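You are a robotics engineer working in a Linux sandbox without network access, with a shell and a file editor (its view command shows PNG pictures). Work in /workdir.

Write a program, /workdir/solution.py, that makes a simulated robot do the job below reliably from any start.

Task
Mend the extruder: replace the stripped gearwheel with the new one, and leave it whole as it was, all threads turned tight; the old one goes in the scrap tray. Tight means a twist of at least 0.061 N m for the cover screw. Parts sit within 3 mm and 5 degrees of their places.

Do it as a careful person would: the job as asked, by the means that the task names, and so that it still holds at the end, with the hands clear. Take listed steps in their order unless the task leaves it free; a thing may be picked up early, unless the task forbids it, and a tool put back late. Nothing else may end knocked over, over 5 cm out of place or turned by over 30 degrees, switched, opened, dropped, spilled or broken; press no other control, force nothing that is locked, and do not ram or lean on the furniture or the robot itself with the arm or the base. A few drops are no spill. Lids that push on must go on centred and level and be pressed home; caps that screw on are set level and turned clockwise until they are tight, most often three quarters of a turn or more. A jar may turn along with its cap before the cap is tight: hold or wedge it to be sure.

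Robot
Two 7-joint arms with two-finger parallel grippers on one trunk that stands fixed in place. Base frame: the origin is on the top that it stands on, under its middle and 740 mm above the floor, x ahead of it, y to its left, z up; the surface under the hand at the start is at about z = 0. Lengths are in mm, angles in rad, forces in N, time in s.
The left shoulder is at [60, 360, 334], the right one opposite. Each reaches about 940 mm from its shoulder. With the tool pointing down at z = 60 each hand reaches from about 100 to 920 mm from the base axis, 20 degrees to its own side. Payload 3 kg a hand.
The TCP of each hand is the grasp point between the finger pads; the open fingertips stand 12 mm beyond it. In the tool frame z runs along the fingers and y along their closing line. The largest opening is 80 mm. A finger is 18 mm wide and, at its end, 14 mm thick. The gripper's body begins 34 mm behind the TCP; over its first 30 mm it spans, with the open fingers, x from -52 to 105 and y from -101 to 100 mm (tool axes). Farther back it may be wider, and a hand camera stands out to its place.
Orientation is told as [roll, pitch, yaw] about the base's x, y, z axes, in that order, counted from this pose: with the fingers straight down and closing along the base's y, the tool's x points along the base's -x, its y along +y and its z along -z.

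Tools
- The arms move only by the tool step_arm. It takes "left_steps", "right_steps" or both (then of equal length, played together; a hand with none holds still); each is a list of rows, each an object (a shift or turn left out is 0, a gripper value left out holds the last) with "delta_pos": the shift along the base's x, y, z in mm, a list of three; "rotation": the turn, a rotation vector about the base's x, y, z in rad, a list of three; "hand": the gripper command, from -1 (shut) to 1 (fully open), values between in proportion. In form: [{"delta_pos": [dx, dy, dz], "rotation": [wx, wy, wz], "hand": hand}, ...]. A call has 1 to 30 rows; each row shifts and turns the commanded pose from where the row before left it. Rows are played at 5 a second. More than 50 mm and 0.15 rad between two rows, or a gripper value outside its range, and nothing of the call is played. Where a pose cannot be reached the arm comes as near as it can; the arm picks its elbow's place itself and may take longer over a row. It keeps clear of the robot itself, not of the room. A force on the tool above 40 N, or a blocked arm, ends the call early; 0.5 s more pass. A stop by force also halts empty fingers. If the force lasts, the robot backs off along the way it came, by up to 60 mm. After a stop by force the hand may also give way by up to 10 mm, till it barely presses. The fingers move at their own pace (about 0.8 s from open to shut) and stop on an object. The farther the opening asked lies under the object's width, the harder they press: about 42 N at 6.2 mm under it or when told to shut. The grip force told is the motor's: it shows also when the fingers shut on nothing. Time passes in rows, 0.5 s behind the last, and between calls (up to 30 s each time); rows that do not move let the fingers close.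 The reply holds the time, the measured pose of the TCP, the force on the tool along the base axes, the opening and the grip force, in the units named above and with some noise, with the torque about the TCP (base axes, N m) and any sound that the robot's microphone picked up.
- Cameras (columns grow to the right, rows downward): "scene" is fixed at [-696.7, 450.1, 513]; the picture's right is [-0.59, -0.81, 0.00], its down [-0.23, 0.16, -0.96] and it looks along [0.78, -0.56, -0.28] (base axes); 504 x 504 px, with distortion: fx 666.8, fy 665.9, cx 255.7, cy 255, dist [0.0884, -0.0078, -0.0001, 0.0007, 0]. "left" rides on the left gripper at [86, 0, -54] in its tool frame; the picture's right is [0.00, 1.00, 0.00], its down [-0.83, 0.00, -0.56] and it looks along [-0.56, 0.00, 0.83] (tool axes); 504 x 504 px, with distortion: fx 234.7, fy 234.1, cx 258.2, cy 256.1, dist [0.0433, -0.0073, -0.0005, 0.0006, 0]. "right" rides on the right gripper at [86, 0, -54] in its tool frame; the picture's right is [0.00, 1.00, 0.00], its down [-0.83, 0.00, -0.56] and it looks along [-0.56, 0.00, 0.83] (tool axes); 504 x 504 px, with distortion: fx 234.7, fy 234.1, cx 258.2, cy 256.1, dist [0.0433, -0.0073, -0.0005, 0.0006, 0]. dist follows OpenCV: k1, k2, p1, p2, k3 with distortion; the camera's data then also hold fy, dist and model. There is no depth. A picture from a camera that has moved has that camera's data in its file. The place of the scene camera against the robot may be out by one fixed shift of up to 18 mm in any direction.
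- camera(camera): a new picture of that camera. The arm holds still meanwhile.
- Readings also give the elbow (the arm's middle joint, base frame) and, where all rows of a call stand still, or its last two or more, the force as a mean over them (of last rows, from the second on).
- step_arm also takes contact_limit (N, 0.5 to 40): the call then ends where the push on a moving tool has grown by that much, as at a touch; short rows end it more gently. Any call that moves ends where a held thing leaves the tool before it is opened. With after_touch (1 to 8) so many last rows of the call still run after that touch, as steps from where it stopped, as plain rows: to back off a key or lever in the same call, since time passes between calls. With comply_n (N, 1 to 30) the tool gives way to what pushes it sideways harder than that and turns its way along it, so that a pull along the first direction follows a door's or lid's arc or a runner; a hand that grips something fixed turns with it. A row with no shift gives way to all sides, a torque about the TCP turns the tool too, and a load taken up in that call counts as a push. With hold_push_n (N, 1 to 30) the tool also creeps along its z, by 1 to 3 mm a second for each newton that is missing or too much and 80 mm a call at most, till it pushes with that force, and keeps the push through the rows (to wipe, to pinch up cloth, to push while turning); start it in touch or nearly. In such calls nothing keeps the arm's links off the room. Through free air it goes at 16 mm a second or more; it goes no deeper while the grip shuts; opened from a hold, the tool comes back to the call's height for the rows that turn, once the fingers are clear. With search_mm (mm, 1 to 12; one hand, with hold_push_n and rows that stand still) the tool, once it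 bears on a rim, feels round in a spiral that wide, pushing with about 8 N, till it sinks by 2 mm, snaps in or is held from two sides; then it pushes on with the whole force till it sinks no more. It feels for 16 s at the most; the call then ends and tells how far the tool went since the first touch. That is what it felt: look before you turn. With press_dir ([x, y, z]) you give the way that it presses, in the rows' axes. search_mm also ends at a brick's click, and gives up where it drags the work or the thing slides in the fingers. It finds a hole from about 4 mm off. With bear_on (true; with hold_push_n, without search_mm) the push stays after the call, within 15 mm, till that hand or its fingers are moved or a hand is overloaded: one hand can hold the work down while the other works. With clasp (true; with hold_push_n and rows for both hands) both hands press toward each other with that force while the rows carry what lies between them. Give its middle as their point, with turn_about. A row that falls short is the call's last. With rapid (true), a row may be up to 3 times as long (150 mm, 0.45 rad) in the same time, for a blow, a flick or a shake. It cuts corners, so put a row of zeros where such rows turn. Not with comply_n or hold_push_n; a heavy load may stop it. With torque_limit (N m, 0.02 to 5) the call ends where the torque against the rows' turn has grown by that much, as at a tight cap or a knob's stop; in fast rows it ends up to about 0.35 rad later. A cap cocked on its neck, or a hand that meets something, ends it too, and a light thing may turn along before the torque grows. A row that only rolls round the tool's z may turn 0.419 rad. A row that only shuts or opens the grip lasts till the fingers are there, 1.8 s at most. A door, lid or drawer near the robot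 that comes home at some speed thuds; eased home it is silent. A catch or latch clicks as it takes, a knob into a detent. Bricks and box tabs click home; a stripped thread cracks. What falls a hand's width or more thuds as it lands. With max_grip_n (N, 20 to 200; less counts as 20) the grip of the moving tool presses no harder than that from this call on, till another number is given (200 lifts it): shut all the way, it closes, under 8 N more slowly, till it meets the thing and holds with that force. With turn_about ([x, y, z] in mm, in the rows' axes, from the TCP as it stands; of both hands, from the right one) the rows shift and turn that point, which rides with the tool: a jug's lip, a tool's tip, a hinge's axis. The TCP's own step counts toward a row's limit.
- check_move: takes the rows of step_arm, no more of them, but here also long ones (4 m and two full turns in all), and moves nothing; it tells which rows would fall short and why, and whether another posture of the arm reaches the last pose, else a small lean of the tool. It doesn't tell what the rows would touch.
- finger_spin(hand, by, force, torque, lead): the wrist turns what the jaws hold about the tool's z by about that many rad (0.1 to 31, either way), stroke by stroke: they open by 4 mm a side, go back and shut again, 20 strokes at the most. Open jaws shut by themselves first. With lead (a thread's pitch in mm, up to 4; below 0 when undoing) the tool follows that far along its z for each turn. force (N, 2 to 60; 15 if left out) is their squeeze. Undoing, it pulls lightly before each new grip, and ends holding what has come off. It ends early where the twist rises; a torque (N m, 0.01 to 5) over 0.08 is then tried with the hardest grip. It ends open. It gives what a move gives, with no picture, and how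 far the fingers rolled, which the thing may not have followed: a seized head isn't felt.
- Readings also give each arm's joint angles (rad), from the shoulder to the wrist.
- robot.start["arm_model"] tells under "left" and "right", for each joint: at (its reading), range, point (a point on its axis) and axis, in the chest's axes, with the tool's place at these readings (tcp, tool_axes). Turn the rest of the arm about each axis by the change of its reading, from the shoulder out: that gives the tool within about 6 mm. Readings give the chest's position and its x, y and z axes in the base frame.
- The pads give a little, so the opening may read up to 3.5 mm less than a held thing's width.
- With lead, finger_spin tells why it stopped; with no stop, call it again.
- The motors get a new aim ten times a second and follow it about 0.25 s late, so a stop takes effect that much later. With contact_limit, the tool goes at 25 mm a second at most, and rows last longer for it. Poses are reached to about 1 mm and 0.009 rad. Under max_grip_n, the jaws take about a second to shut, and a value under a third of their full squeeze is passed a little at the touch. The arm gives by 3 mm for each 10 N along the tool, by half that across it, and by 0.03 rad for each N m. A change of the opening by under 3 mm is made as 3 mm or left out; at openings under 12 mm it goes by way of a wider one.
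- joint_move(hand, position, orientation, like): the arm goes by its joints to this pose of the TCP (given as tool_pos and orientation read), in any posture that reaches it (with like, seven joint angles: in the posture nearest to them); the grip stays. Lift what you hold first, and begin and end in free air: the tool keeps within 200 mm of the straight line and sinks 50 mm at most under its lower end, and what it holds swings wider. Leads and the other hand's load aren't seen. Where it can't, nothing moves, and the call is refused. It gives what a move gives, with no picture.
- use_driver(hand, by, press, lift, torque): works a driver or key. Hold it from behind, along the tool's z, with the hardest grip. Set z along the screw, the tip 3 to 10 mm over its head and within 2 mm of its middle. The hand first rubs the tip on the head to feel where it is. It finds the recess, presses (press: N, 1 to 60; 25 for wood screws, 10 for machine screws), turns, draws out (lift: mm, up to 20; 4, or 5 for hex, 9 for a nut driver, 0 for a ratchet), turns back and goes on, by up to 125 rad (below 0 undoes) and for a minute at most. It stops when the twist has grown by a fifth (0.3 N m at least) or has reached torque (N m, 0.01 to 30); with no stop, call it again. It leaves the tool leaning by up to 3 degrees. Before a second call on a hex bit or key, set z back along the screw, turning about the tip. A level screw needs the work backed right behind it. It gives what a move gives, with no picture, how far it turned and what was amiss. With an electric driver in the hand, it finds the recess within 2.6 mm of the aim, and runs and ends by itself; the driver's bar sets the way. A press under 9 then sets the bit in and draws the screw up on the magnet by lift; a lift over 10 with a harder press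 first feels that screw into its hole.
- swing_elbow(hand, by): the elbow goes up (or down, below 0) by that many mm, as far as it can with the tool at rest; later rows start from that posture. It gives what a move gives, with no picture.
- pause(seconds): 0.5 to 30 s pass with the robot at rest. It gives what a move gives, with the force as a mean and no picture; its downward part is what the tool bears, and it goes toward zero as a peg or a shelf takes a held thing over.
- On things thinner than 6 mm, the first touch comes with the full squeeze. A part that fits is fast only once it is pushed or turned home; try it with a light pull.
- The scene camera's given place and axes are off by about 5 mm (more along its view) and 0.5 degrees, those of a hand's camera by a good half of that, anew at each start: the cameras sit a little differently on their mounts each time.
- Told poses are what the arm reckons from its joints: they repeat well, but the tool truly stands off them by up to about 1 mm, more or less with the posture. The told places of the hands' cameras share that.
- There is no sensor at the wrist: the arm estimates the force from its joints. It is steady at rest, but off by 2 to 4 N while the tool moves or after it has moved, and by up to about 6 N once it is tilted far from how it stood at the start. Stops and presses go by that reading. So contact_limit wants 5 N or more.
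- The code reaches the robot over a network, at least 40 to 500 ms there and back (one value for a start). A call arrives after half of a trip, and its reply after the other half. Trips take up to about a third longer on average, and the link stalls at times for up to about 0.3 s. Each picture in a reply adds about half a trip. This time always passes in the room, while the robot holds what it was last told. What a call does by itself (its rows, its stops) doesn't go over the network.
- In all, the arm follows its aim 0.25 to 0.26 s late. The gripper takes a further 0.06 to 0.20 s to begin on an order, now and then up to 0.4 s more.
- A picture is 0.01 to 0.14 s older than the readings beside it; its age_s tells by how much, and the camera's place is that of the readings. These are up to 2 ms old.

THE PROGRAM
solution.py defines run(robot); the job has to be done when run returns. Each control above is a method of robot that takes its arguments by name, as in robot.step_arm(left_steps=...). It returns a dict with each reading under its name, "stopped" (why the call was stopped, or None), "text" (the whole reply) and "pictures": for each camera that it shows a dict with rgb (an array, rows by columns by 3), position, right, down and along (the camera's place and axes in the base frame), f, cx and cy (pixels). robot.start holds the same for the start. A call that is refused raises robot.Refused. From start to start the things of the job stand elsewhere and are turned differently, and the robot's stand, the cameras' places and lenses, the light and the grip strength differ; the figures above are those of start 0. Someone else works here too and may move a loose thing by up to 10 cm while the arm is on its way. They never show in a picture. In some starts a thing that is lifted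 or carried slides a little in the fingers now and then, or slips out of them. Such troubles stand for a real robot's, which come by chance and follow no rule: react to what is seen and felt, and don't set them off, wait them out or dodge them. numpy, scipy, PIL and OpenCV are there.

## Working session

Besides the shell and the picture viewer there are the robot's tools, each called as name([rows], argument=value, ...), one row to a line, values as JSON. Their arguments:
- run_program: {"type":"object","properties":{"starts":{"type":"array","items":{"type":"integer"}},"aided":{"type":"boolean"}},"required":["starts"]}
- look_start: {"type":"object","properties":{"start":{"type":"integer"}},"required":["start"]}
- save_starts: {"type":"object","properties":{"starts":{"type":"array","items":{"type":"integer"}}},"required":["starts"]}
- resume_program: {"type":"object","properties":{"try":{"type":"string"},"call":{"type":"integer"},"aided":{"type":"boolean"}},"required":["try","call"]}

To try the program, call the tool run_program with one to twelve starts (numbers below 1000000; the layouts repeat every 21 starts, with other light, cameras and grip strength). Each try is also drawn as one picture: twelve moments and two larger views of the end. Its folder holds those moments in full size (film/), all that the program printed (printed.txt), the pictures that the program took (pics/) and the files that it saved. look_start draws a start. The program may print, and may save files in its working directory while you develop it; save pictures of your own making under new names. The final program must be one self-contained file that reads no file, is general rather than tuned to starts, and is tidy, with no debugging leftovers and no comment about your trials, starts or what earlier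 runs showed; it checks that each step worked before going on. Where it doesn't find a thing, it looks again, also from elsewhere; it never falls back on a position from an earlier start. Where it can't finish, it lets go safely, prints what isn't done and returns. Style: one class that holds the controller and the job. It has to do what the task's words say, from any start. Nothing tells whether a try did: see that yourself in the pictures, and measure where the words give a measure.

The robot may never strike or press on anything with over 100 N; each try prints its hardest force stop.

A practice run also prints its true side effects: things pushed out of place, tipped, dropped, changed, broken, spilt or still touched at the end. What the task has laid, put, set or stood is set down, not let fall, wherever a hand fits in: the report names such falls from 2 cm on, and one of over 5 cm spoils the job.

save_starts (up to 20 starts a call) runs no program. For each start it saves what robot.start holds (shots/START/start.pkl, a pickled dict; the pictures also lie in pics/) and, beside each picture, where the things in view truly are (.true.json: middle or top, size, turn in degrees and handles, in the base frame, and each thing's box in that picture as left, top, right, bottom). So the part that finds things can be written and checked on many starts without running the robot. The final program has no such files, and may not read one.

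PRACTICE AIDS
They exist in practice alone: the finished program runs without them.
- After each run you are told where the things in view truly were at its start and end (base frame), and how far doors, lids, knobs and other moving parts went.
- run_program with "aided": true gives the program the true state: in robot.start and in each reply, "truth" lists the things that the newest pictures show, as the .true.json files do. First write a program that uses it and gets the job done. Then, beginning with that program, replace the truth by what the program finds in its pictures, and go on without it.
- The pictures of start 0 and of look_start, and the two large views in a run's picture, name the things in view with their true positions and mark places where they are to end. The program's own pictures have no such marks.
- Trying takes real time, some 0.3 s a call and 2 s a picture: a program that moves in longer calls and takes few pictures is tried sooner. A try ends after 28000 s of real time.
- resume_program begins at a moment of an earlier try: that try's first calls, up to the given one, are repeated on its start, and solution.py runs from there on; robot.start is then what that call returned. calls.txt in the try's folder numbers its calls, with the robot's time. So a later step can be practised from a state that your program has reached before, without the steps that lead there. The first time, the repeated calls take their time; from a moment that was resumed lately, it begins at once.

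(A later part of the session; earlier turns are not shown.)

```bash
cd /workdir && cat src/motion.py src/plan.py src/vision.py
```

```text
    # ------------------------------------------------------------------ the arms

    def call(self, name, **arguments):
        reply = getattr(self.robot, name)(**arguments)
        if "left_tool_pos" in reply:
            self.state = reply
        return reply

    @property
    def width(self):
        return self.state["left_gripper_width"]

    def measured(self):
        """The hand's pose as read, with the yaw counted on from the commanded one."""
        _, tilt, yaw = self.state["left_orientation"]
        return np.array([*self.state["left_tool_pos"], self.aim[3] + wrap(yaw - self.aim[3]), tilt])

    def measured_frame(self):
        return Rotation.from_euler("xyz", self.state["left_orientation"]).as_matrix() @ FINGERS_DOWN

    def rows(self, poses):
        """One row for each pose, from the commanded one on, and the poses as they will be commanded."""
        rows, aims = [], []
        pose, frame = self.aim, self.aim_frame
        for wanted in poses:
            shift = np.round(wanted[:3] - pose[:3], 1)  # the arm takes tenths of a mm
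            turn = Rotation.from_matrix(tool_frame(wanted) @ frame.T).as_rotvec()
            pose, frame = np.r_[pose[:3] + shift, wanted[3:]], tool_frame(wanted)
            rows.append({"delta_pos": shift.tolist(), "rotation": turn.tolist()})
            aims.append(pose)
        return rows, np.array(aims)

    def play(self, poses, **options):
        """Go through the poses, a row each. Returns None, or why the move ended early."""
        for first in range(0, len(poses), 30):
            rows, aims = self.rows(poses[first:first + 30])
            reply = self.call("step_arm", left_steps=rows, **options)
            why = reply["stopped"] or next((key for key in reply if "out of reach" in key), None)
            if why is None:
                self.aim, self.aim_frame = aims[-1], tool_frame(aims[-1])
                continue
            line = np.vstack([between(a, b, 0.1) for a, b in zip([self.aim, *aims], aims)])
            off = line - self.measured()
            off[:, 3] = wrap(off[:, 3])
            self.aim = line[length(off * POSE_SCALE).argmin()]
            self.aim_frame = tool_frame(self.aim)
            if "row's line" not in why:
                self.aim, self.aim_frame = self.measured(), self.measured_frame()
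            return why
        return None

    def move(self, goal, step=15, **options):
        """Go straight to the pose."""
        return self.play(between(self.aim, goal, step), **options)

    def settle(self):
        """After a move through free air: follow any drift of the arm's own aim from the one reckoned here."""
        self.aim = self.aim + 0.4 * (self.measured() - self.aim) * [1, 1, 1, 0, 0]

    def grip(self, opening):
        self.call("step_arm", left_steps=[{"hand": opening / 40 - 1}])
        self.opening, self.last_opening = opening or self.width + 2, opening or self.last_opening
        return self.width

    def set_opening(self, opening):
        """Set the empty fingers to this opening; if they meet something on the way, do it higher up."""
        before = self.opening
        for _ in range(3):
            if self.grip(opening) < opening + 3:
                return
            self.grip(before)
            self.move(raised(self.aim, 20), step=7)
        require(False, "something stays between the fingers")

    def park_right_arm(self, shoulder):
        """Stretch the right arm out to its side, high up, with its first joint at this angle."""
        model = self.robot.start["arm_model"]["right"]
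        joints = [shoulder, -0.3, -1.57 - shoulder, 1.6, 0.0, 1.4, -0.8]
        tcp, axes = np.array(model["tcp"]), np.array(model["tool_axes"]).T
        for i in reversed(range(7)):
            turn = Rotation.from_rotvec(unit(np.array(model["axis"][i])) * (joints[i] - model["at"][i])).as_matrix()
            tcp, axes = model["point"][i] + turn @ (tcp - model["point"][i]), turn @ axes
        try:
            self.call("joint_move", hand="right", position=(tcp + self.robot.start["chest position"]).tolist(),
                      orientation=Rotation.from_matrix(axes @ FINGERS_DOWN).as_euler("xyz").tolist(), like=joints)
        except self.robot.Refused:
            return False
        self.aim, self.aim_frame = self.measured(), self.measured_frame()
        return True

    # ------------------------------------------------------------------ keeping clear

    @staticmethod
    def arm_balls(poses):
        """Balls round the hand and wrist at each pose, and how much reach and wrist turn is left there."""
        frames = tool_frame(poses)
        along = frames[:, :, 2]
        span = poses[:, :3] - 207 * along - LEFT_SHOULDER
        elbow = 0.44 * span + np.sqrt(np.maximum(326 ** 2 - (0.44 * (length(span) - 80)) ** 2, 3600))[:, None] * UP
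        inward = elbow - span
        inward = unit(inward - (inward * along).sum(1)[:, None] * along)
        wrist = LEFT_SHOULDER + span + 88 * inward
        across = 32 * np.cross(along, inward)
        balls = np.concatenate([HAND_BALLS[:, :3] @ frames.transpose(0, 2, 1) + poses[:, None, :3],
                                (wrist + across)[:, None], (wrist - across)[:, None]], 1)
        roll = np.arctan2((inward * frames[:, :, 1]).sum(1), (inward * frames[:, :, 0]).sum(1))
        upright_roll = poses[:, 3] - np.arctan2(span[:, 1], span[:, 0])
        roll = upright_roll + wrap(roll - upright_roll)
        spare = np.minimum(718 - length(wrist - LEFT_SHOULDER), 100 * np.minimum(1.9 - roll, roll + 3.6))
        return balls, np.r_[HAND_BALLS[:, 3], 61, 61], spare

    def robot_clearance(self, poses, shoulders=None):
        """For each pose, the gap from the arm to the rest of the robot and to its own limits."""
        balls, radii, gap = self.arm_balls(poses)
        top = RIGHT_BASE + 334 * UP
        lobes = [turned(angle)[:, 1] for angle in shoulders or self.state["right_joint angles"][:1]]
        shoulder = [(segment_distance(balls, top + 62 * lobe, top - 79 * lobe) - 70 - radii).min(1) for lobe in lobes]
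        posts = [(segment_distance(balls, foot, foot + height * UP) - radius - radii).min(1)
                 for foot, height, radius in ((RIGHT_BASE, 107, 101), (RIGHT_BASE, 334, 60), (0 * UP, 900, 45))]
        refusals = [length((poses - pose) * POSE_SCALE) - 10 for pose in self.refused]
        return np.min([gap, np.max(shoulder, 0), *posts, *refusals], 0)

    def clearance(self, poses, close_to=None, shoulders=None):
        """For each pose, the least gap round the arm, up to 30 mm.

        With close_to, the hand is at its work: what it holds does not count, and the fingers may come
        as close as they like to the bench and to the obstacles named.
        """
        poses = np.atleast_2d(poses)
        fingers = self.finger_points + [0, self.opening / 2, 0]
        points = np.vstack([self.body_points, fingers, fingers * [1, -1, 1], self.load[:None if close_to is None else 0]])
        points = np.float32(points @ tool_frame(poses).transpose(0, 2, 1) + poses[:, None, :3])
        body = points[:, :len(self.body_points)]
        gap = np.min([self.robot_clearance(poses, shoulders), body[..., 2].min(1) - 4,
                      points[..., 2].min(1) + (0 if close_to is None else 30)], 0).clip(max=30)
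        balls, radii, _ = self.arm_balls(poses)
        for name, (centre, axes, half, rounding) in self.obstacles.items():
            gaps = box_distance((balls - centre) @ axes, half) - rounding - radii
            gap = np.minimum(gap, gaps[:, WRIST_BALLS:].min(1))
            near = (gaps.min(1) < gap + 60) & (gap > -5)
            local = ((body if name in (close_to or ()) else points)[near] - np.float32(centre)) @ np.float32(axes)
            gap[near] = np.minimum(gap[near], box_distance(local, np.float32(half)).min(1) - rounding)
        return gap

    def route(self, goal):
        """Corners of a clear way from the hand to the goal, or None."""
        ends = np.array([self.aim, goal])
        at_ends = self.clearance(ends)

        def clear(start, end):
            poses = between(start, end, 7)
            wanted = np.minimum(0.8 * at_ends, at_ends) - 0.5 + 0.06 * length((poses[:, None] - ends) * POSE_SCALE)
            wanted = wanted.min(1).clip(max=14)
            return all((self.clearance(poses[i::4]) >= wanted[i::4]).all() for i in range(min(4, len(poses))))

        if clear(*ends):
            return [goal]
        for height in ends[:, 2].max() + np.r_[0:32:8, 32:200:25]:
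            path = [self.aim, *(np.r_[end[:2], height, end[3:]] for end in ends), goal]
            if all(clear(a, b) for a, b in zip(path, path[1:])):
                return path[1:]
        # Otherwise two trees of clear moves grow from the ends till they meet. A branch lists its poses from the root.
        low, high = [0, -520, 60, -5.0, ends[:, 4].min() - 0.3], [420, 50, 380, 0.5, ends[:, 4].max() + 0.3]
        trees = [[[self.aim]], [[goal]]]
        for attempt in range(1200):
            tree, other = trees[attempt % 2], trees[1 - attempt % 2]
            target = self.random.uniform(low, high)
            if attempt % 8 < 4:
                target = raised(tree[self.random.integers(len(tree))][-1], 15) + self.random.normal(0, 15, 5) / POSE_SCALE
            branch = min(tree, key=lambda poses: length((poses[-1] - target) * POSE_SCALE))
            target = between(branch[-1], target, 60)[0]
            if not clear(branch[-1], target):
                continue
            tree.append(branch + [target])
            twin = min(other, key=lambda poses: length((poses[-1] - target) * POSE_SCALE))
            if clear(target, twin[-1]):
                path = (tree[-1] + twin[::-1])[::-1 if attempt % 2 else 1]
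                corners = [0]
                while corners[-1] < len(path) - 1:
                    at = corners[-1]
                    corners.append(next(i for i in range(len(path) - 1, at, -1) if i == at + 1 or clear(path[at], path[i])))
                return [path[i] for i in corners[1:]]
        return None

    def paced(self, corners):
        """Poses for the rows along a way: short rows where there is little room, and a rest at the end."""
        poses = []
        for start, end in zip([self.aim, *corners], corners):
            fine = between(start, end, 3)
            longest = min(13, int(0.145 * len(fine) / max(length((end - start)[3:]), 1e-6)))
            strides = np.clip(self.clearance(fine) / 2, 2, longest).astype(int)
            at = -1
            while at < len(fine) - 1:
                at = min(at + strides[at + 1:at + 1 + longest].min(), len(fine) - 1)
                poses.append(fine[at])
        return poses + poses[-1:]

    def first_refused(self, poses):
        """The index of the first of these poses, taken in turn, that the arm would not get to, or None."""
        report = self.robot.check_move(left_steps=self.rows(poses)[0]).get("left hand would fall short")
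        row = re.search(r"row (\d+)", report or "")
        return int(row.group(1)) - 1 if row else None

    def travel(self, goal, then=()):
        """Go to the goal round all obstacles, provided that the arm could go on through the poses in then."""
        self.turn_right_shoulder(np.array([goal, *then]))
        for _ in range(4):
            corners = self.route(goal) if self.clearance(goal)[0] > 0 else None
            if corners is None:
                return False
            path = np.array([self.aim, *corners, *then])
            spacing = max(35, length(np.diff(path, axis=0) * POSE_SCALE).sum() / max(30 - len(path), 1))
            legs = [between(a, b, spacing) for a, b in zip(path, path[1:])]
            checked = np.vstack(legs)[:30]
            refused = self.first_refused(checked)
            if refused is not None:
                self.refused.append(checked[refused])
                if refused >= sum(len(leg) for leg in legs[:len(corners)]) - 1:
                    return False
                continue
            why = self.play(self.paced(corners))
            if why is None:
                self.settle()
                return True
            if self.lost_load():
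                return False
            self.refused.append(between(self.aim, goal, 25)[0])
        return False

    def turn_right_shoulder(self, poses):
        """Turn the right arm's wide shoulder out of the way of the left arm at these poses."""
        def room(shoulders=None):
            return self.robot_clearance(poses, shoulders).clip(-5, 12).mean()

        best = max(SHOULDER_ANGLES, key=lambda angle: room([angle]))
        if room([best]) > room() + 0.7:
            if self.robot_clearance(self.aim[None], [best])[0] < 15 or not self.park_right_arm(best):
                corners = self.route(np.r_[OPEN_AIR, self.aim[3:]])
                if corners and self.play(self.paced(corners)) is None:
                    self.park_right_arm(best)

    def approach(self, poses, costs, rise=0.0, close_to=None, room=np.inf):
        """Go to rise mm above the best of these poses that there is room for. Returns that pose, or None."""
        gaps = np.minimum(room, self.clearance(poses, close_to, SHOULDER_ANGLES))
        for height, near in ((rise / 2, close_to), (rise, None)) if rise else ():
            fit = gaps > 1.5
            gaps[fit] = np.minimum(gaps[fit], self.clearance(raised(poses[fit], height), near, SHOULDER_ANGLES))
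        scores = np.where(gaps > 1.5, 6 * np.log(gaps.clip(1, 16)) - costs, -np.inf)
        for pose in self.failed:
            scores -= 8 * (length((poses - pose) * POSE_SCALE) < 50)
        for _ in range(8):
            best = poses[scores.argmax()]
            if scores.max() == -np.inf or self.lost_load():
                break
            if self.travel(raised(best, rise), [best] if rise else []):
                return best
            scores[length((poses - best) * POSE_SCALE) < 25] = -np.inf
            scores += 0.12 * self.robot_clearance(poses, SHOULDER_ANGLES).clip(max=30)
        return None

    # ------------------------------------------------------------------ seeing

    def picture(self):
        picture = dict(self.robot.camera(camera="left")["pictures"]["left"])
        picture["axes"] = np.array([picture["right"], picture["down"], picture["along"]])
        picture["hand"] = (np.array(self.state["left_tool_pos"]), self.measured_frame())
        picture["width"] = self.width
        self.develop(picture)
        return picture

    def develop(self, picture):
        """Add the colour-balanced image, and a mask of what the hand itself does not hide."""
        rgb = picture["rgb"].astype(np.float32)
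        if self.balance is None:
            grey = rgb[(rgb.min(2) > 0.7 * rgb.max(2)) & (rgb.max(2) < 240)].mean(0)
            self.balance = grey.mean() / grey
        picture["image"] = rgb * self.balance
        picture["clear"] = np.ones(rgb.shape[:2], np.float32)
        tcp, frame = picture["hand"]
        for box in FINGER_BOXES + [(-25, 25, -40, 102, -50, -34)]:
            corners = grid(*np.reshape(box, (3, 2))) + [0, picture["width"] / 2, 0]
            for side in ([1, 1, 1], [1, -1, 1]):
                hull = cv2.convexHull(self.project(picture, corners * side @ frame.T + tcp).round().astype(np.int32))
                cv2.fillConvexPoly(picture["clear"], hull, 0)
        picture["clear"] = cv2.erode(picture["clear"], np.ones((5, 5)), borderValue=0)

    def past_load(self, picture):
        """The picture without the part that the held thing hides."""
        tcp, frame = picture["hand"]
        clear = picture["clear"].copy()
        if len(self.load):
            hull = cv2.convexHull(self.project(picture, self.load @ frame.T + tcp).round().astype(np.int32))
            cv2.fillConvexPoly(clear, hull, 0)
        return {**picture, "clear": cv2.erode(clear, np.ones((5, 5)))}

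    def camera_place(self, picture, mount=None):
        """The camera's position and axes, corrected for how it sits on its mount."""
        mount = self.mount if mount is None else mount
        return picture["position"] + mount[:3] @ picture["axes"], cv2.Rodrigues(mount[3:].copy())[0] @ picture["axes"]

    def project(self, picture, points, mount=None):
        position, axes = self.camera_place(picture, mount)
        local = (points - position) @ axes.T
        depth = np.maximum(local[..., 2], 0.3 * length(local) + 1e-6)
        x, y = local[..., 0] / depth, local[..., 1] / depth
        k1, k2, p1, p2, k3 = picture.get("dist", np.zeros(5))
        r2 = np.minimum(x * x + y * y, 3)
        gain = 1 + r2 * (k1 + r2 * (k2 + r2 * k3))
        return np.stack([picture["cx"] + picture["f"] * (x * gain + 2 * p1 * x * y + p2 * (r2 + 2 * x * x)),
                         picture["cy"] + picture.get("fy", picture["f"]) * (y * gain + 2 * p2 * x * y + p1 * (r2 + 2 * y * y))], -1)

    def bench_maps(self, pictures, shade, height):
        """What each picture shows on a level plane over the bench, and where it shows anything."""
        points = np.dstack([BENCH, np.full(BENCH.shape[:2], height)])
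        pixels = [self.project(picture, points) for picture in pictures]
        return (np.array([sample(shade(picture["image"]), at) for picture, at in zip(pictures, pixels)]),
                np.array([sample(picture["clear"], at) > 0.9 for picture, at in zip(pictures, pixels)]))

    def find_edges(self, picture, edges, points, axes, reach):
        """Where each edge point shows, within reach pixels: the pixel, the normal in the picture, and a weight."""
        pixels, normals = self.project(picture, points), edges[:, 3:6] @ axes.T
        across = self.project(picture, points + 0.3 * normals) - pixels
        along = unit(self.project(picture, points + 0.3 * np.cross(normals, axes[:, 2])) - pixels)
        across = unit(across - (across * along).sum(1)[:, None] * along)
        steps = np.arange(-reach - 1, reach + 1.01, 0.5)
        line = pixels[:, None] + steps[:, None] * across[:, None]
        profile = sum(sample(picture["image"], line + side * along[:, None]) for side in (-0.8, 0, 0.8)) / 3
        profile = (profile * edges[:, None, 6:9]).sum(-1) * 70 / (profile.mean((1, 2))[:, None] + 15)
        fall = np.maximum(profile[:, :-4] - profile[:, 4:], 0) * (sample(picture["clear"], line).min(1) > 0.5)[:, None]
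        steps = steps[2:-2]
        peak = steps[(fall * np.exp(-0.5 * (steps / (1.2 * reach)) ** 2)).argmax(1)]
        near = (np.abs(steps - peak[:, None]) < 1.6) * fall
        near = np.maximum(near - 0.5 * near.max(1, keepdims=True), 0) + 1e-9
        found = pixels + across * ((near * steps).sum(1) / near.sum(1))[:, None]
        facing = (edges[:, 3:5] * unit((self.camera_place(picture)[0] - points) @ axes[:, :2])).sum(1)
        shown = (sample(picture["clear"], pixels[:, None])[:, 0] > 0.5) & (edges[:, 9] < facing) & (facing < edges[:, 10])
        return found, across, shown * np.clip((2 * near.max(1) - 4) / 10, 0, 1), shown

    def fit(self, pictures, edges, place, slack=FLAT, reach=8, calibrate=False):
        """Fit a shape's edges to the pictures, from a guess at its place.

        slack tells how far the guess may be off, as a shift and a turn along its own axes.
        Returns the place, and for each picture the share of the edges that were seen.
        """
        slack = np.r_[slack, self.mount_slack]
        mount = self.mount

        def posed(change):
            change = change * slack
            origin, axes = place[0] + place[1] @ change[:3], place[1] @ cv2.Rodrigues(change[3:6].copy())[0]
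            return edges[:, :3] @ axes.T + origin, origin, axes, mount + change[6:]

        def misses(change):
            points, _, _, trial_mount = posed(change)
            return [((self.project(picture, points, trial_mount) - pixels) * across).sum(1)
                    for picture, (pixels, across, _, _) in zip(pictures, found)]

        change = np.zeros(len(slack))
        for pixels_off in [reach] * 2 + [r for r in (6, 4, 3) if r < reach] + [2, 2]:
            points, _, axes, self.mount = posed(change)
            found = [self.find_edges(picture, edges, points, axes, pixels_off) for picture in pictures]
            weights = np.concatenate([weight for _, _, weight, _ in found])
            for _ in range(3):
                miss = np.concatenate(misses(change))
                slopes = np.stack([(np.concatenate(misses(change + 1e-3 * step)) - miss) / 1e-3 if free else 0 * miss
                                   for step, free in zip(np.eye(len(slack)), slack)], 1)
                weighed = slopes.T * weights / (1 + (miss / (0.25 * pixels_off)) ** 2)
                change = change - np.linalg.solve(weighed @ slopes + np.eye(len(slack)), weighed @ miss + change)
        _, origin, axes, self.mount = posed(change)
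        seen = [((np.abs(miss) < 0.9) * weight).sum() / max(shown.sum(), 40)
                for miss, (_, _, weight, shown) in zip(misses(change), found)]
        self.mount = self.mount if calibrate else mount
        return (origin, axes), np.array(seen)

    def fit_either_way(self, pictures, edges, place, slack=FLAT, reach=10):
        """The better of the fits from this place and from half a turn on."""
        return max((self.fit(pictures, edges, (place[0], place[1] @ turned(yaw)), slack, reach) for yaw in (0, np.pi)),
                   key=lambda fit: fit[1].sum())

    def confirm(self, edges, place):
        """Where a thing is by one picture from here, or None if it is not about where it was noted."""
        found, seen = self.fit([self.past_load(self.picture())], edges, place, reach=9)
        return found if seen[0] > (0.25 if length(found[0] - place[0]) < 1.5 else 0.45) else None

    def screw_lifts(self, pictures, place):
        """How far each screw stands above its seat in the cover, by where the far rim of its head shows."""
        lifts = np.arange(-1, 9, 0.1)
        scores = 0
        for picture in pictures:
            green = tint(picture["image"], GREEN)
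            tops = (SCREWS[:, None] + lifts[:, None] * UP) @ place[1].T + place[0]
            away = place[0] - self.camera_place(picture)[0]
            arc = turned(np.arctan2(away[1], away[0]) + np.linspace(-1, 1, 9))[:, :, 0]
            inside, outside = (sample(green, self.project(picture, tops.reshape(-1, 1, 3) + radius * arc)) for radius in (3.8, 5.0))
            scores = scores + (outside - inside).mean(1).reshape(2, -1)
        return lifts[scores.argmax(1)]
```

```bash
cd /workdir && cat src/survey.py src/gear.py && sed -n 1,330p src/job.py
```

```text
    # ------------------------------------------------------------------ finding things on the bench

    def search(self, pictures, shape, height, slack=FLAT):
        """The place at this height where the shape's edges fit best, or None."""
        maps, shown = self.bench_maps(pictures, lambda image: tint(image, shape.colour), height + shape.top)
        mask = ((maps > 0.2) | ~shown).all(0) & shown.any(0)
        best, best_seen = None, 0.5
        for contour in cv2.findContours(np.uint8(mask), cv2.RETR_EXTERNAL, cv2.CHAIN_APPROX_SIMPLE)[0]:
            corners = cv2.boxPoints(cv2.minAreaRect(BENCH[contour[:, 0, 1], contour[:, 0, 0]].astype(np.float32)))
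            long, short = sorted(np.diff(corners[:3], axis=0), key=length, reverse=True)
            if not (0.55 < length(long) / shape.size[0] < 1.7 and 0.25 < length(short) / shape.size[1] < 2):
                continue
            guess = np.r_[corners.mean(0), height], turned(np.arctan2(long[1], long[0]))
            place, seen = self.fit_either_way(pictures, shape.edges, guess, slack)
            if np.sort(seen)[-2:].mean() > best_seen:
                best, best_seen = place, np.sort(seen)[-2:].mean()
        return best

    def find_driver(self, pictures, colour):
        """The x and y of an upright driver with a handle of this colour, or None."""
        layers = []
        for height in (90, 105, 120, 135):
            maps, shown = self.bench_maps(pictures, lambda image: np.float32(tint(image, colour) > 0.55), height)
            narrow = np.array([blurred(layer, 2.5) - 0.8 * blurred(layer, 10) for layer in maps])
            layers.append(np.where(shown, narrow, 1).min(0) * (shown.sum(0) > 1))
        edges = DRIVER.copy()
        edges[:, 6:9] = np.sign(edges[:, 6:7]) * colour
        for guess in peaks(np.min(layers, 0) + np.mean(layers, 0), 0.5, 4):
            place, seen = self.fit(pictures, edges, (np.r_[guess, DRIVER_TOP], np.eye(3)), [6, 6, 2, 0, 0, 0], 6)
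            if np.sort(seen)[-2:].mean() > 0.5:
                return place[0][:2]
        return None

    def find_leaflet(self, pictures):
        """The middle and the heading of the long, white edge on which the leaflet stands, or None."""
        maps, shown = self.bench_maps(pictures, lambda image: np.log(image.min(2) + 10), 2.0)
        smooth = np.array([cv2.blur(layer, (3, 3)) for layer in maps])
        steps = np.clip(np.roll(smooth, -2, 1) - np.roll(smooth, 2, 1), -0.3, 0.3)
        steps = np.float32(mean_where(steps, np.roll(shown, -4, 1) & np.roll(shown, 4, 1)))
        whiter = np.clip(np.roll(smooth, -4, 1) - np.roll(smooth, 9, 1), -0.3, 0.3)
        steps += mean_where(whiter, np.roll(shown, -6, 1) & np.roll(shown, 11, 1))
        best, best_score = None, 0.2
        for yaw in np.arange(-0.6, 0.6, 0.01):
            points = BENCH[200, 220] + (BENCH[120:280] - BENCH[200, 220]) @ turned(yaw)[:2, :2].T
            score = cv2.blur(sample(steps, (points - BENCH[0, 0])[..., ::-1] / 2), (210, 1), borderType=cv2.BORDER_CONSTANT)
            if score.max() > best_score:
                best, best_score = (points.reshape(-1, 2)[score.argmax()], yaw), score.max()
        return best

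    def roundness(self, pictures):
        """A map of how much each spot of the bench looks like the middle of a gearwheel."""
        score = np.zeros(BENCH.shape[:2])
        for height in (15.0, 23.0):
            maps, shown = self.bench_maps(pictures, lambda image: np.log(image.mean(2) + 15), height)
            offsets = grid(np.arange(-9, 10), np.arange(-9, 10)).reshape(19, 19, 2)
            rim = np.exp(-0.5 * ((length(offsets) - 6.3) / 0.8) ** 2)
            twice = np.exp(2j * np.arctan2(offsets[..., 0], offsets[..., 1])) * rim / rim.sum()
            rounds = []
            for layer in maps:
                slope = cv2.Sobel(layer, -1, 1, 0) + 1j * cv2.Sobel(layer, -1, 0, 1)
                lines = slope ** 2 / (np.abs(slope) ** 2 + 0.3 ** 2)
                rounds.append(cv2.filter2D(lines.real, -1, twice.real) + cv2.filter2D(lines.imag, -1, twice.imag))
            inside = np.array([blurred(mask, 4) > 0.97 for mask in shown])
            score = np.maximum(score, (np.array(rounds) * inside).sum(0) / (inside.sum(0) + 0.5))
        return score

    def changes(self, before, after):
        """A map of how much each spot of the bench has changed between two sets of pictures from the same poses."""
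        def detail(image):
            shade = np.log(image.mean(2) + 15)
            return blurred(shade, 0.8) - blurred(shade, 6)

        (old, shown), (new, also_shown) = (self.bench_maps(pictures, detail, DISC_MIDDLE) for pictures in (before, after))
        count = min(len(before), len(after))
        shown = shown[:count] & also_shown[:count]
        return np.exp(mean_where(np.log([blurred(np.abs(a - b), 3) + 0.01 for a, b in zip(old, new)]), shown)) * (shown.sum(0) > 1)

    def bare_bench(self, pictures):
        """A map of how far each spot is from the nearest edge or colour, in mm."""
        shades, shown = self.bench_maps(pictures, lambda image: np.log(blurred(image.mean(2), 1) + 15), 1.0)
        slopes = np.array([np.hypot(cv2.Sobel(layer, -1, 1, 0), cv2.Sobel(layer, -1, 0, 1)) for layer in shades])
        colours, _ = self.bench_maps(pictures, lambda image: np.ptp(blurred(image, 1), axis=2) / (image.mean(2) + 15), 1.0)
        bare = ((slopes < 0.2) & (colours < 0.25) & shown).sum(0) >= np.maximum(shown.sum(0) - 1, 2)
        return 2 * cv2.distanceTransform(np.uint8(cv2.medianBlur(np.uint8(bare), 3)), cv2.DIST_L2, 3)

    # ------------------------------------------------------------------ seeing a gearwheel

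    @staticmethod
    def line_map(picture, sigma):
        """For each pixel, the products of the shade's slopes, whatever the contrast there."""
        shade = np.log(blurred(picture["image"].mean(2), 0.5) + 12)
        x, y = cv2.Sobel(shade, -1, 1, 0, scale=1 / 8), cv2.Sobel(shade, -1, 0, 1, scale=1 / 8)
        contrast = 0.5 * (x * x + y * y + blurred(x * x + y * y, 2)) + 0.02 ** 2
        return blurred(np.dstack([x * x, 2 * x * y, y * y]) / contrast[..., None], sigma)

    def gear_scores(self, picture, lines, middles, axes):
        """How well the picture's lines agree with a gearwheel that has its disc at each middle, along each axis."""
        radius, angle, height = GEAR_MARKS[:, :3].T
        outward, around = turned(angle)[:, :, 0], turned(angle)[:, :, 1]
        view = unit(self.camera_place(picture)[0] - middles)
        rise = (view * axes).sum(1)[:, None]
        front = unit(view - rise * axes)
        frames = np.stack([front, np.cross(axes, front), axes], 1)
        points = middles[:, None] + (radius[:, None] * outward + (height - DISC_MIDDLE)[:, None] * UP) @ frames
        ways = (GEAR_MARKS[:, 3:4] * outward + GEAR_MARKS[:, 4:5] * around + GEAR_MARKS[:, 5:6] * UP) @ frames
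        pixels = self.project(picture, points)
        u, v = np.moveaxis(unit(self.project(picture, points + 0.3 * ways) - pixels), -1, 0)
        strength = (sample(lines, pixels) * np.stack([v * v, -u * v, u * u], -1)).sum(-1)
        facing = GEAR_MARKS[:, 6] * np.cos(angle) * np.sqrt(1.001 - rise ** 2) + GEAR_MARKS[:, 7] * rise + GEAR_MARKS[:, 8]
        return (strength * (3 * facing).clip(0, 1)) @ GEAR_MARKS[:, 9]

    def fit_gear(self, pictures, middles, axes, slack, frame=np.eye(3)):
        """Fit a gearwheel to the pictures, from guesses at its disc's middle and its axis. Returns its place and a score.

        slack tells how far the best guess may be off: a shift along the frame's axes, and a turn about them.
        """
        middles, axes = np.atleast_2d(middles, axes)
        guesses, changes, spread = np.arange(len(middles)), np.zeros((len(middles), 6)), 1.0
        for sigma in (2.0, 1.3, 0.8, 0.5):
            maps = [self.line_map(picture, sigma) for picture in pictures]
            for _ in range(4):
                parents = self.random.integers(len(guesses), size=250)
                guesses = np.r_[guesses, guesses[parents]]
                changes = np.vstack([changes, changes[parents] + self.random.normal(0, spread, (250, 6)) * (np.array(slack) > 0)])
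                shifts, turns = ((changes * slack).reshape(-1, 2, 3) @ frame.T).transpose(1, 0, 2)
                tried = middles[guesses] + shifts, Rotation.from_rotvec(turns).apply(axes[guesses])
                scores = np.mean([self.gear_scores(picture, lines, *tried) for picture, lines in zip(pictures, maps)], 0)
                best = np.argsort(0.02 * length(changes) ** 2 - scores)[:int(8 + 30 * spread)]
                guesses, changes, spread = guesses[best], changes[best], 0.78 * spread
        middle, axis = tried[0][best[0]], tried[1][best[0]]
        return (middle - DISC_MIDDLE * axis, turned(np.arctan2(axis[1], axis[0]), np.arccos(min(axis[2], 1)))), scores[best[0]]

    def gear_near(self, pictures, point):
        """The place and the score of the gearwheel that fits best near the point, however it lies."""
        middles = point + grid(np.arange(-9, 10, 2.25), np.arange(-9, 10, 2.25), [0, 3.5, 8])
        best = None
        for leans in GEAR_LEANS:
            axes = np.unique(turned(*grid(np.arange(18) * np.pi / 9, leans).T)[:, :, 2].round(6), axis=0)
            pairs = grid(np.arange(len(middles)), np.arange(len(axes)))
            fit = self.fit_gear(pictures, middles[pairs[:, 0]], unit(axes)[pairs[:, 1]], [1.5, 1.5, 2, 0.12, 0.12, 0.12])
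            best = max(best or fit, fit, key=lambda fit: fit[1])
            if best[1] > GEAR_PLAIN:
                break
        return best

    def brownness(self, pictures, place):
        """How brown a gearwheel is: the stripped one is, the new one is grey."""
        points = grid([-8, 0, 8], [-8, 0, 8], [8, 14]) @ place[1].T + place[0]
        return np.median([sample(tint(picture["image"], BRASS), self.project(picture, points[None])) for picture in pictures])

    # ------------------------------------------------------------------ looking about

    def look_at(self, point, yaw=None, tilt=0.3, distance=135):
        """A picture of the point from a clear side, as near as may be to this yaw and tilt of the hand."""
        options = grid(np.arange(-4.8, 0.5, 0.2), np.arange(-0.2, 0.7, 0.2), distance * np.array([1, 1.25, 1.6, 2.1]))
        frames = turned(options[:, 0], options[:, 1]) @ FINGERS_DOWN
        cameras = point - options[:, 2:] * (frames @ CAMERA_AXIS)
        sight = point + np.arange(35, 135, 10)[:, None, None] * unit(cameras - point)
        hidden = np.any([(box_distance((sight - centre) @ axes, half) < rounding + 12).any(0)
                         for centre, axes, half, rounding in self.obstacles.values()], 0)
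        costs = (4 * np.abs(options[:, 0] - (self.aim[3] if yaw is None else yaw)) + 15 * np.abs(options[:, 1] - tilt)
                 + 12 * options[:, 2] / distance + 25 * hidden)
        self.approach(np.c_[cameras - frames @ CAMERA_PLACE, options[:, :2]], costs)
        return self.picture()

    def other_side(self):
        """A yaw from which a thing looks different than from this one."""
        return self.aim[3] + (1.6 if self.aim[3] < -2 else -1.6)

    def survey(self, poses=OVERVIEWS):
        """Picture the bench from above, and note what has to be kept clear of."""
        self.overviews = [self.picture() for pose in poses if self.travel(np.array(pose, float))]
        require(len(self.overviews) > 1, "the bench could not be looked over")
        self.note_surroundings()

    def look_for(self, shape, place, note, tilt=0.3):
        """Look closely at a thing and note its place; if it is not there, search the bench. Tells whether it was found."""
        for attempt in range(4):
            if attempt % 2:
                self.survey(OVERVIEWS if attempt == 1 else OVERVIEWS + MORE_OVERVIEWS)
                origin, axes = self.search(self.overviews, shape, place[0][2]) or place
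                place = origin, axes @ turned(np.pi * (axes[:, 0] @ place[1][:, 0] < 0))
                note(place)
            picture = self.look_at(place[0] + shape.top * UP, -1.5 * attempt if attempt else None, tilt)
            found, seen = self.fit([self.past_load(picture)], shape.edges, place, reach=10)
            if seen[0] > 0.6:
                note(found)
                return True
        return False

    def note_surroundings(self):
        for name, colour in (("red driver", RED), ("blue driver", BLUE)):
            spot = self.find_driver(self.overviews, colour)
            if spot is not None:
                self.obstacles[name] = (np.r_[spot, 112], np.eye(3), np.array([0, 0, 30]), 12.5)
                self.obstacles[name + " socket"] = (np.r_[spot, 40], np.eye(3), np.array([0, 0, 40]), 9)
        foot = self.find_leaflet(self.overviews)
        if foot is not None:
            axes = turned(foot[1], 0.47)
            self.obstacles["leaflet"] = (np.r_[foot[0], 0] + axes @ [30, 0, 150], axes, np.array([30, 218, 150]), 0)
        tray = self.search(self.overviews, TRAY, TRAY_TOP)
        if tray is not None:
            self.note_tray(tray)

    def note_tray(self, place):
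        self.tray = place
        self.obstacles["tray"] = (place[0] - 13 * UP, place[1], np.array([42, 35, 5]), 8)

    def note_extruder(self, place):
        self.extruder = origin, axes = place
        self.obstacles["base plate"] = (origin - 76 * UP, axes, np.array([65, 50, 3]), 0)
        self.obstacles["body"] = (origin - 51 * UP, axes, np.array([35, 22, 26]), 0)
        self.obstacles["shaft"] = (self.seat() + 19 * UP, axes, np.array([0, 0, 9]), 4)
        for index, screw in enumerate(SCREWS):
            self.obstacles[f"post {index}"] = (origin + axes @ screw - 22 * UP, axes, np.array([0, 0, 7]), 5.5)

    def note_cover(self, place):
        self.cover = origin, axes = place
        self.obstacles["cover"] = (origin - 7.5 * axes[:, 2], axes, np.array([33, 18, 5.5]), 2)
        self.obstacles["screws"] = (origin + 5 * axes[:, 2], axes, np.array([27, 0, 0.5]), 4.3)

    def note_closed(self, place):
        self.note_extruder(place)
        self.note_cover(place)

    def note_gear(self, name, place):
        self.gears[name] = origin, axes = place
        self.obstacles[name] = (origin + DISC_MIDDLE * axes[:, 2], axes, np.zeros(3), 13.5)
        self.obstacles[name + " shaft"] = (origin + 16 * axes[:, 2], axes, np.array([0, 0, 12]), 4)

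    def seat(self):
        """Where the end of a gearwheel's stub belongs."""
        return self.extruder[0] + self.extruder[1] @ BUSH - 7 * UP

    def find_extruder(self):
        """Find the closed extruder, and learn from all sides of it how the camera sits on the hand."""
        self.obstacles["unseen"] = (np.array([350, -300, 0]), np.eye(3), np.array([500, 700, 280]), 0)
        self.survey()
        if not {"red driver", "leaflet", "tray"} <= set(self.obstacles):
            self.survey(MORE_OVERVIEWS + OVERVIEWS)
        del self.obstacles["unseen"]
        for _ in range(3):
            place = self.search(self.overviews, COVER, COVER_TOP)
            if place is not None:
                self.note_closed(place)
                pictures = [self.look_at(place[0], yaw, tilt) for yaw, tilt in ((-4.6, 0), (-3, 0), (-1.6, 0), (0, 0), (-0.4, 0.5))]
                place, seen = self.fit_either_way(pictures, COVER.edges, place, reach=16)
                if np.median(seen) > 0.55:
                    self.note_closed(self.fit(pictures + self.overviews, COVER.edges, place, reach=14, calibrate=True)[0])
                    self.mount_slack = np.zeros(6)
                    self.note_surroundings()
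                    return require(self.tray is not None, "the scrap tray was not found")
            self.survey(MORE_OVERVIEWS + OVERVIEWS)
        require(False, "the extruder was not found")

    # ------------------------------------------------------------------ picking up and setting down

    def lost_load(self):
        return self.held is not None and self.width < self.held_width - 5

    def hold(self, place, points, widths):
        """Shut the fingers on the thing at this place, which has these points. Tells whether they have it."""
        self.held_width = self.grip(0)
        if not widths[0] < self.held_width < widths[1]:
            return False
        self.held_points = points
        self.note_held(place)
        return True

    def note_held(self, place):
        tcp, frame = self.measured()[:3], self.measured_frame()
        self.held = ((place[0] - tcp) @ frame, frame.T @ place[1])
        self.load = self.held_points @ self.held[1].T + self.held[0]

    def held_place(self):
        frame = self.measured_frame()
        return self.measured()[:3] + frame @ self.held[0], frame @ self.held[1]

    def release(self, rise=31):
        """Open the fingers as far as they were before they shut, and draw them up."""
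        self.grip(self.last_opening)
        self.held, self.load = None, np.zeros((0, 3))
        self.move(raised(self.aim, rise), step=7)

    def poses_to_set(self, origins, headings):
        """Hand poses that would put the held thing at these origins and headings, as upright as the hand can lean."""
        hand = self.held[1].T @ FINGERS_DOWN
        tilt = np.clip(np.arctan2(-hand[2, 0], hand[2, 2]), -0.44, 0.75)
        poses = hand_poses(np.atleast_2d(origins), np.atleast_1d(headings) + np.arctan2(-hand[0, 1], hand[1, 1]), tilt)
        poses[:, :3] -= tool_frame(poses) @ self.held[0]
        return poses

    def poses_to_rest(self, spots, headings):
        """The same, with the held thing's lowest point as high as the spots."""
        poses = self.poses_to_set(spots, headings)
        poses[:, 2] = spots[:, 2] - (self.load @ tool_frame(poses[0])[2]).min()
        return poses

    def lower(self, pose, beyond=0.0, slow_from=0.0):
        """Go down to the pose and beyond it, till something is touched. Returns the height left above the pose."""
        stopped = self.aim[2] > pose[2] + slow_from + 1 and self.move(raised(pose, slow_from), step=5, contact_limit=8)
        if slow_from and not stopped:
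            self.move(raised(pose, -beyond), step=1, contact_limit=6)
        return self.measured()[2] - pose[2]

    def feel_home(self, pose, depth, spread, tries):
        """Lower the held thing at one likely spot round the pose after another, till it goes in and is pressed home.

        It lies depth mm high where it misses. spread tells how far off it may be, ahead of the hand and to its side.
        """
        spots = grid(np.arange(-4, 4.1, 0.2), np.arange(-4, 4.1, 0.2), [0])
        chance = np.exp(-0.5 * length(spots[:, :2] / spread) ** 2)
        spots = spots @ turned(pose[3]).T
        for _ in range(tries):
            target = pose + np.r_[spots[chance.argmax()], 0, 0]
            if not self.move(raised(target, depth + 4), step=4, contact_limit=8):
                self.settle()
            left = self.lower(target, 2, depth + 4)
            if left < depth - 1.2:
                self.move(raised(target, -6), step=1, contact_limit=10)
            if self.lost_load() or self.measured()[2] < pose[2] + 0.4 * depth:
                return not self.lost_load()
            away = length(spots[:, :2] + pose[:2] - self.measured()[:2])
            chance *= 1 - 0.9 * np.exp(-(away / 0.9) ** 4)
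            if left < 5:  # part of the way in, so the spot is close by
                chance *= 0.1 + np.exp(-(away / 1.5) ** 2)
            chance *= 1 - 0.3 * np.exp(-(length(spots[:, :2] + pose[:2] - target[:2]) / 0.5) ** 2)
            self.move(np.r_[self.aim[:2], pose[2] + depth + 4, pose[3:]], step=4)
        return False

    def free_spots(self, size):
        """Hand poses that would rest the held thing on the bare bench with that much room, and what speaks against each."""
        def gaps(points, names=self.obstacles):
            return np.min([box_distance((points - centre) @ axes, half) - rounding
                           for centre, axes, half, rounding in map(self.obstacles.get, names)], 0)

        spots = grid(np.arange(30, 400, 8), np.arange(-450, 20, 8), [0], heading(self.extruder[1]) + np.arange(8) * np.pi / 4)
        spots, headings = np.hsplit(spots[(gaps(spots[:, :3]) > 30) & (length(spots[:, :2] - LEFT_SHOULDER[:2]) > 390)], [3])
        poses = self.poses_to_rest(spots, headings[:, 0])
        footprints = grid(*np.linspace(-0.5, 0.5, 7) * np.c_[[*size]], [0]) @ turned(headings[:, 0]).transpose(0, 2, 1)
        free = on_map(self.bare_bench(self.overviews), spots[:, None] + 0.85 * footprints).min(1)
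        room = self.robot_clearance(poses, SHOULDER_ANGLES)
        costs = length((spots - self.aim[:3])[:, :2]) / 18 - 4 * np.log(free.clip(1, 20)) + 200 * (free < 1) + (60 - room).clip(0) / 6
        for name, wanted in ((NEW, 120), ("leaflet", 90), ("red driver socket", 100), ("blue driver socket", 100)):
            if name in self.obstacles:
                costs += (wanted - gaps(spots, [name])).clip(0) / 5
        best = np.argsort(costs + 1000 * (room < 4))[:2000]
        best = best[gaps(spots[best, None] + footprints[best]).min(1) > 10]
        return poses[best], costs[best]

    def set_aside(self, size, see_held):
        """Set the held thing down on a free spot of the bench. Returns its place, or None if the hand has lost it."""
        poses, costs = self.free_spots(size)
        costs += 15 * (self.clearance(poses * [1, 1, 1, 1, -1] + [0, 0, 0, 0, 0.3], (), SHOULDER_ANGLES) < 4)  # for the next grip
        for tries_left in (2, 1, 0):
            pose = self.approach(poses, costs, 24, ())
            if self.lost_load():
                return None
            require(pose is not None, "there is no free place to set it down")
            see_held()
            origin, axes = self.held_place()
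            on_something = self.lower(self.poses_to_rest(origin[None] * [1, 1, 0], heading(axes))[0], 8, 12) > 2.8
            if self.lost_load():
                return None
            if not (on_something and tries_left):
                break
            costs += 100 * (length((poses - pose)[:, :2]) < 50)
            self.move(raised(self.aim, 24), step=6)
        place = self.held_place()
        self.release()
        return place

    # ------------------------------------------------------------------ the screws

    def see_closed_extruder(self):
        shape = COVER._replace(edges=cover_edges(self.lifts))
        require(self.look_for(shape, self.extruder, self.note_closed), "the extruder is no longer to be found")

    def see_screws(self):
        """Look at the screws from the side, and note how far each stands above its seat."""
        sides = heading(self.extruder[1]) + np.pi * np.arange(-2.5, 2)
        sides = sides[(sides > -4.4) & (sides < 0.6)]
        for _ in range(2):
            pictures = [self.look_at(self.extruder[0], sides[np.abs(sides - self.aim[3]).argmin()], -0.1)]
            place, seen = self.fit(pictures, cover_edges(self.lifts), self.extruder)
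            if seen[0] > 0.55:
                break
            self.see_closed_extruder()
        self.note_closed(place)
        lifts = self.screw_lifts(pictures, place)
        self.lifts = np.where(lifts > 3.3, SCREW_TRAVEL, lifts.clip(0))

    def screw_grip(self, index):
        return self.extruder[0] + self.extruder[1] @ SCREWS[index] + SCREW_GRIP * UP

    def stroke_ends(self, spot, shoulders=None):
        """The two hand poses at the ends of the longest clear turn of the fingers round this spot."""
        poses = np.array([[*spot, yaw, 0.0] for yaw in np.arange(-5.4, 0.8, 0.05)])
        if shoulders is None:
            self.turn_right_shoulder(poses)
        clear = np.minimum(*(self.clearance(raised(poses, height), ON_COVER, shoulders) for height in (0, 22))) > 4
        ends = np.flatnonzero(np.diff(np.r_[False, clear, False])).reshape(-1, 2)
        return poses[ends[np.diff(ends).argmax()] - [0, 1]] if len(ends) else poses[[0, 0]]

    def hover_over_screw(self, index, way):
        """Go to just above a screw. Returns the ends of a stroke that undoes it, or, with a way of -1, does it up."""
        self.set_opening(SCREW_OPENING)
        for _ in range(14):
            first, last = self.stroke_ends(self.screw_grip(index))[::way]
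            require(abs(last[3] - first[3]) > 0.3, "there is no room to turn a cover screw")
            if not self.travel(raised(first, 22), [first, last]):
                continue
            place = self.confirm(cover_edges(self.lifts), self.extruder)
            if place is None:
                self.see_closed_extruder()
                if length(self.screw_grip(index) - first[:3]) > 3 or not self.travel(raised(first, 22)):
                    continue
            self.note_closed(place or self.extruder)
            first[:3] = last[:3] = self.screw_grip(index)
            return first, last
        require(False, "a cover screw is out of reach")

    def turn_screw(self, index, turns):
        """Turn a screw with the fingers, stroke by stroke; turns above zero undo it.

        Tells whether, having been done up, it then stood a test of its twist.
        """
        first, last = self.hover_over_screw(index, 1 if turns > 0 else -1)
        strokes = int(np.ceil(2 * np.pi * turns / (last[3] - first[3])))
        last[3] = first[3] + 2 * np.pi * turns / strokes
        heights = self.lifts[index] + PITCH * turns * np.arange(strokes + 1) / strokes
        plan = [(start, end, {}) for start, end in zip(heights.clip(0, SCREW_TRAVEL), heights[1:].clip(0, SCREW_TRAVEL + 1))]
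        why = None
        if turns < 0 and self.lifts[index] < SEATED:
            plan += [(0, 0, {"torque_limit": TEST_TWIST})] * 3
        self.move(raised(first, 14), step=5)
        if self.lower(raised(first, heights[0])) < 2:
            for start, end, test in plan:
                self.move(raised(first, start), step=52)
                if not 4.5 < self.grip(0) < 10:
                    break
                why = self.move(raised(last, end), step=26 if test else 52, **test)
                self.grip(SCREW_OPENING)
                self.lifts[index] = min(end, SCREW_TRAVEL)
                if why:
                    break
        self.release(first[2] + 22 - self.aim[2])
        return "torque" in (why or "")

    def undo_screws(self):
        for index in (0, 1):
            for _ in range(4):
                self.turn_screw(index, (SCREW_TRAVEL - self.lifts[index]) / PITCH + 1.6)
                self.see_screws()
                if self.lifts[index] == SCREW_TRAVEL:
                    break
            else:
                require(False, "a cover screw did not come undone")

    def tighten_screws(self):
        """Run both screws down, then turn on till the fingers slip on their heads, and test the twist."""
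        for index in (0, 1):
            for _ in range(4):
                self.turn_screw(index, -self.lifts[index] / PITCH - 1)
                self.see_screws()
                if self.lifts[index] < SEATED:
                    break
            else:
                require(False, "a cover screw did not go down")
        tight = [any(self.turn_screw(index, -self.lifts[index] / PITCH - 1) for _ in range(3)) for index in (1, 0)]
        self.see_screws()
        require(all(tight) and self.lifts.max() < SEATED, "a cover screw could not be shown to be tight")

    # ------------------------------------------------------------------ the cover

    @staticmethod
    def cover_grasps(place, options):
        """Hand poses for two edges of the cover, from rows of an offset along it, a turn from its heading, and a tilt."""
        origin, axes = place
```

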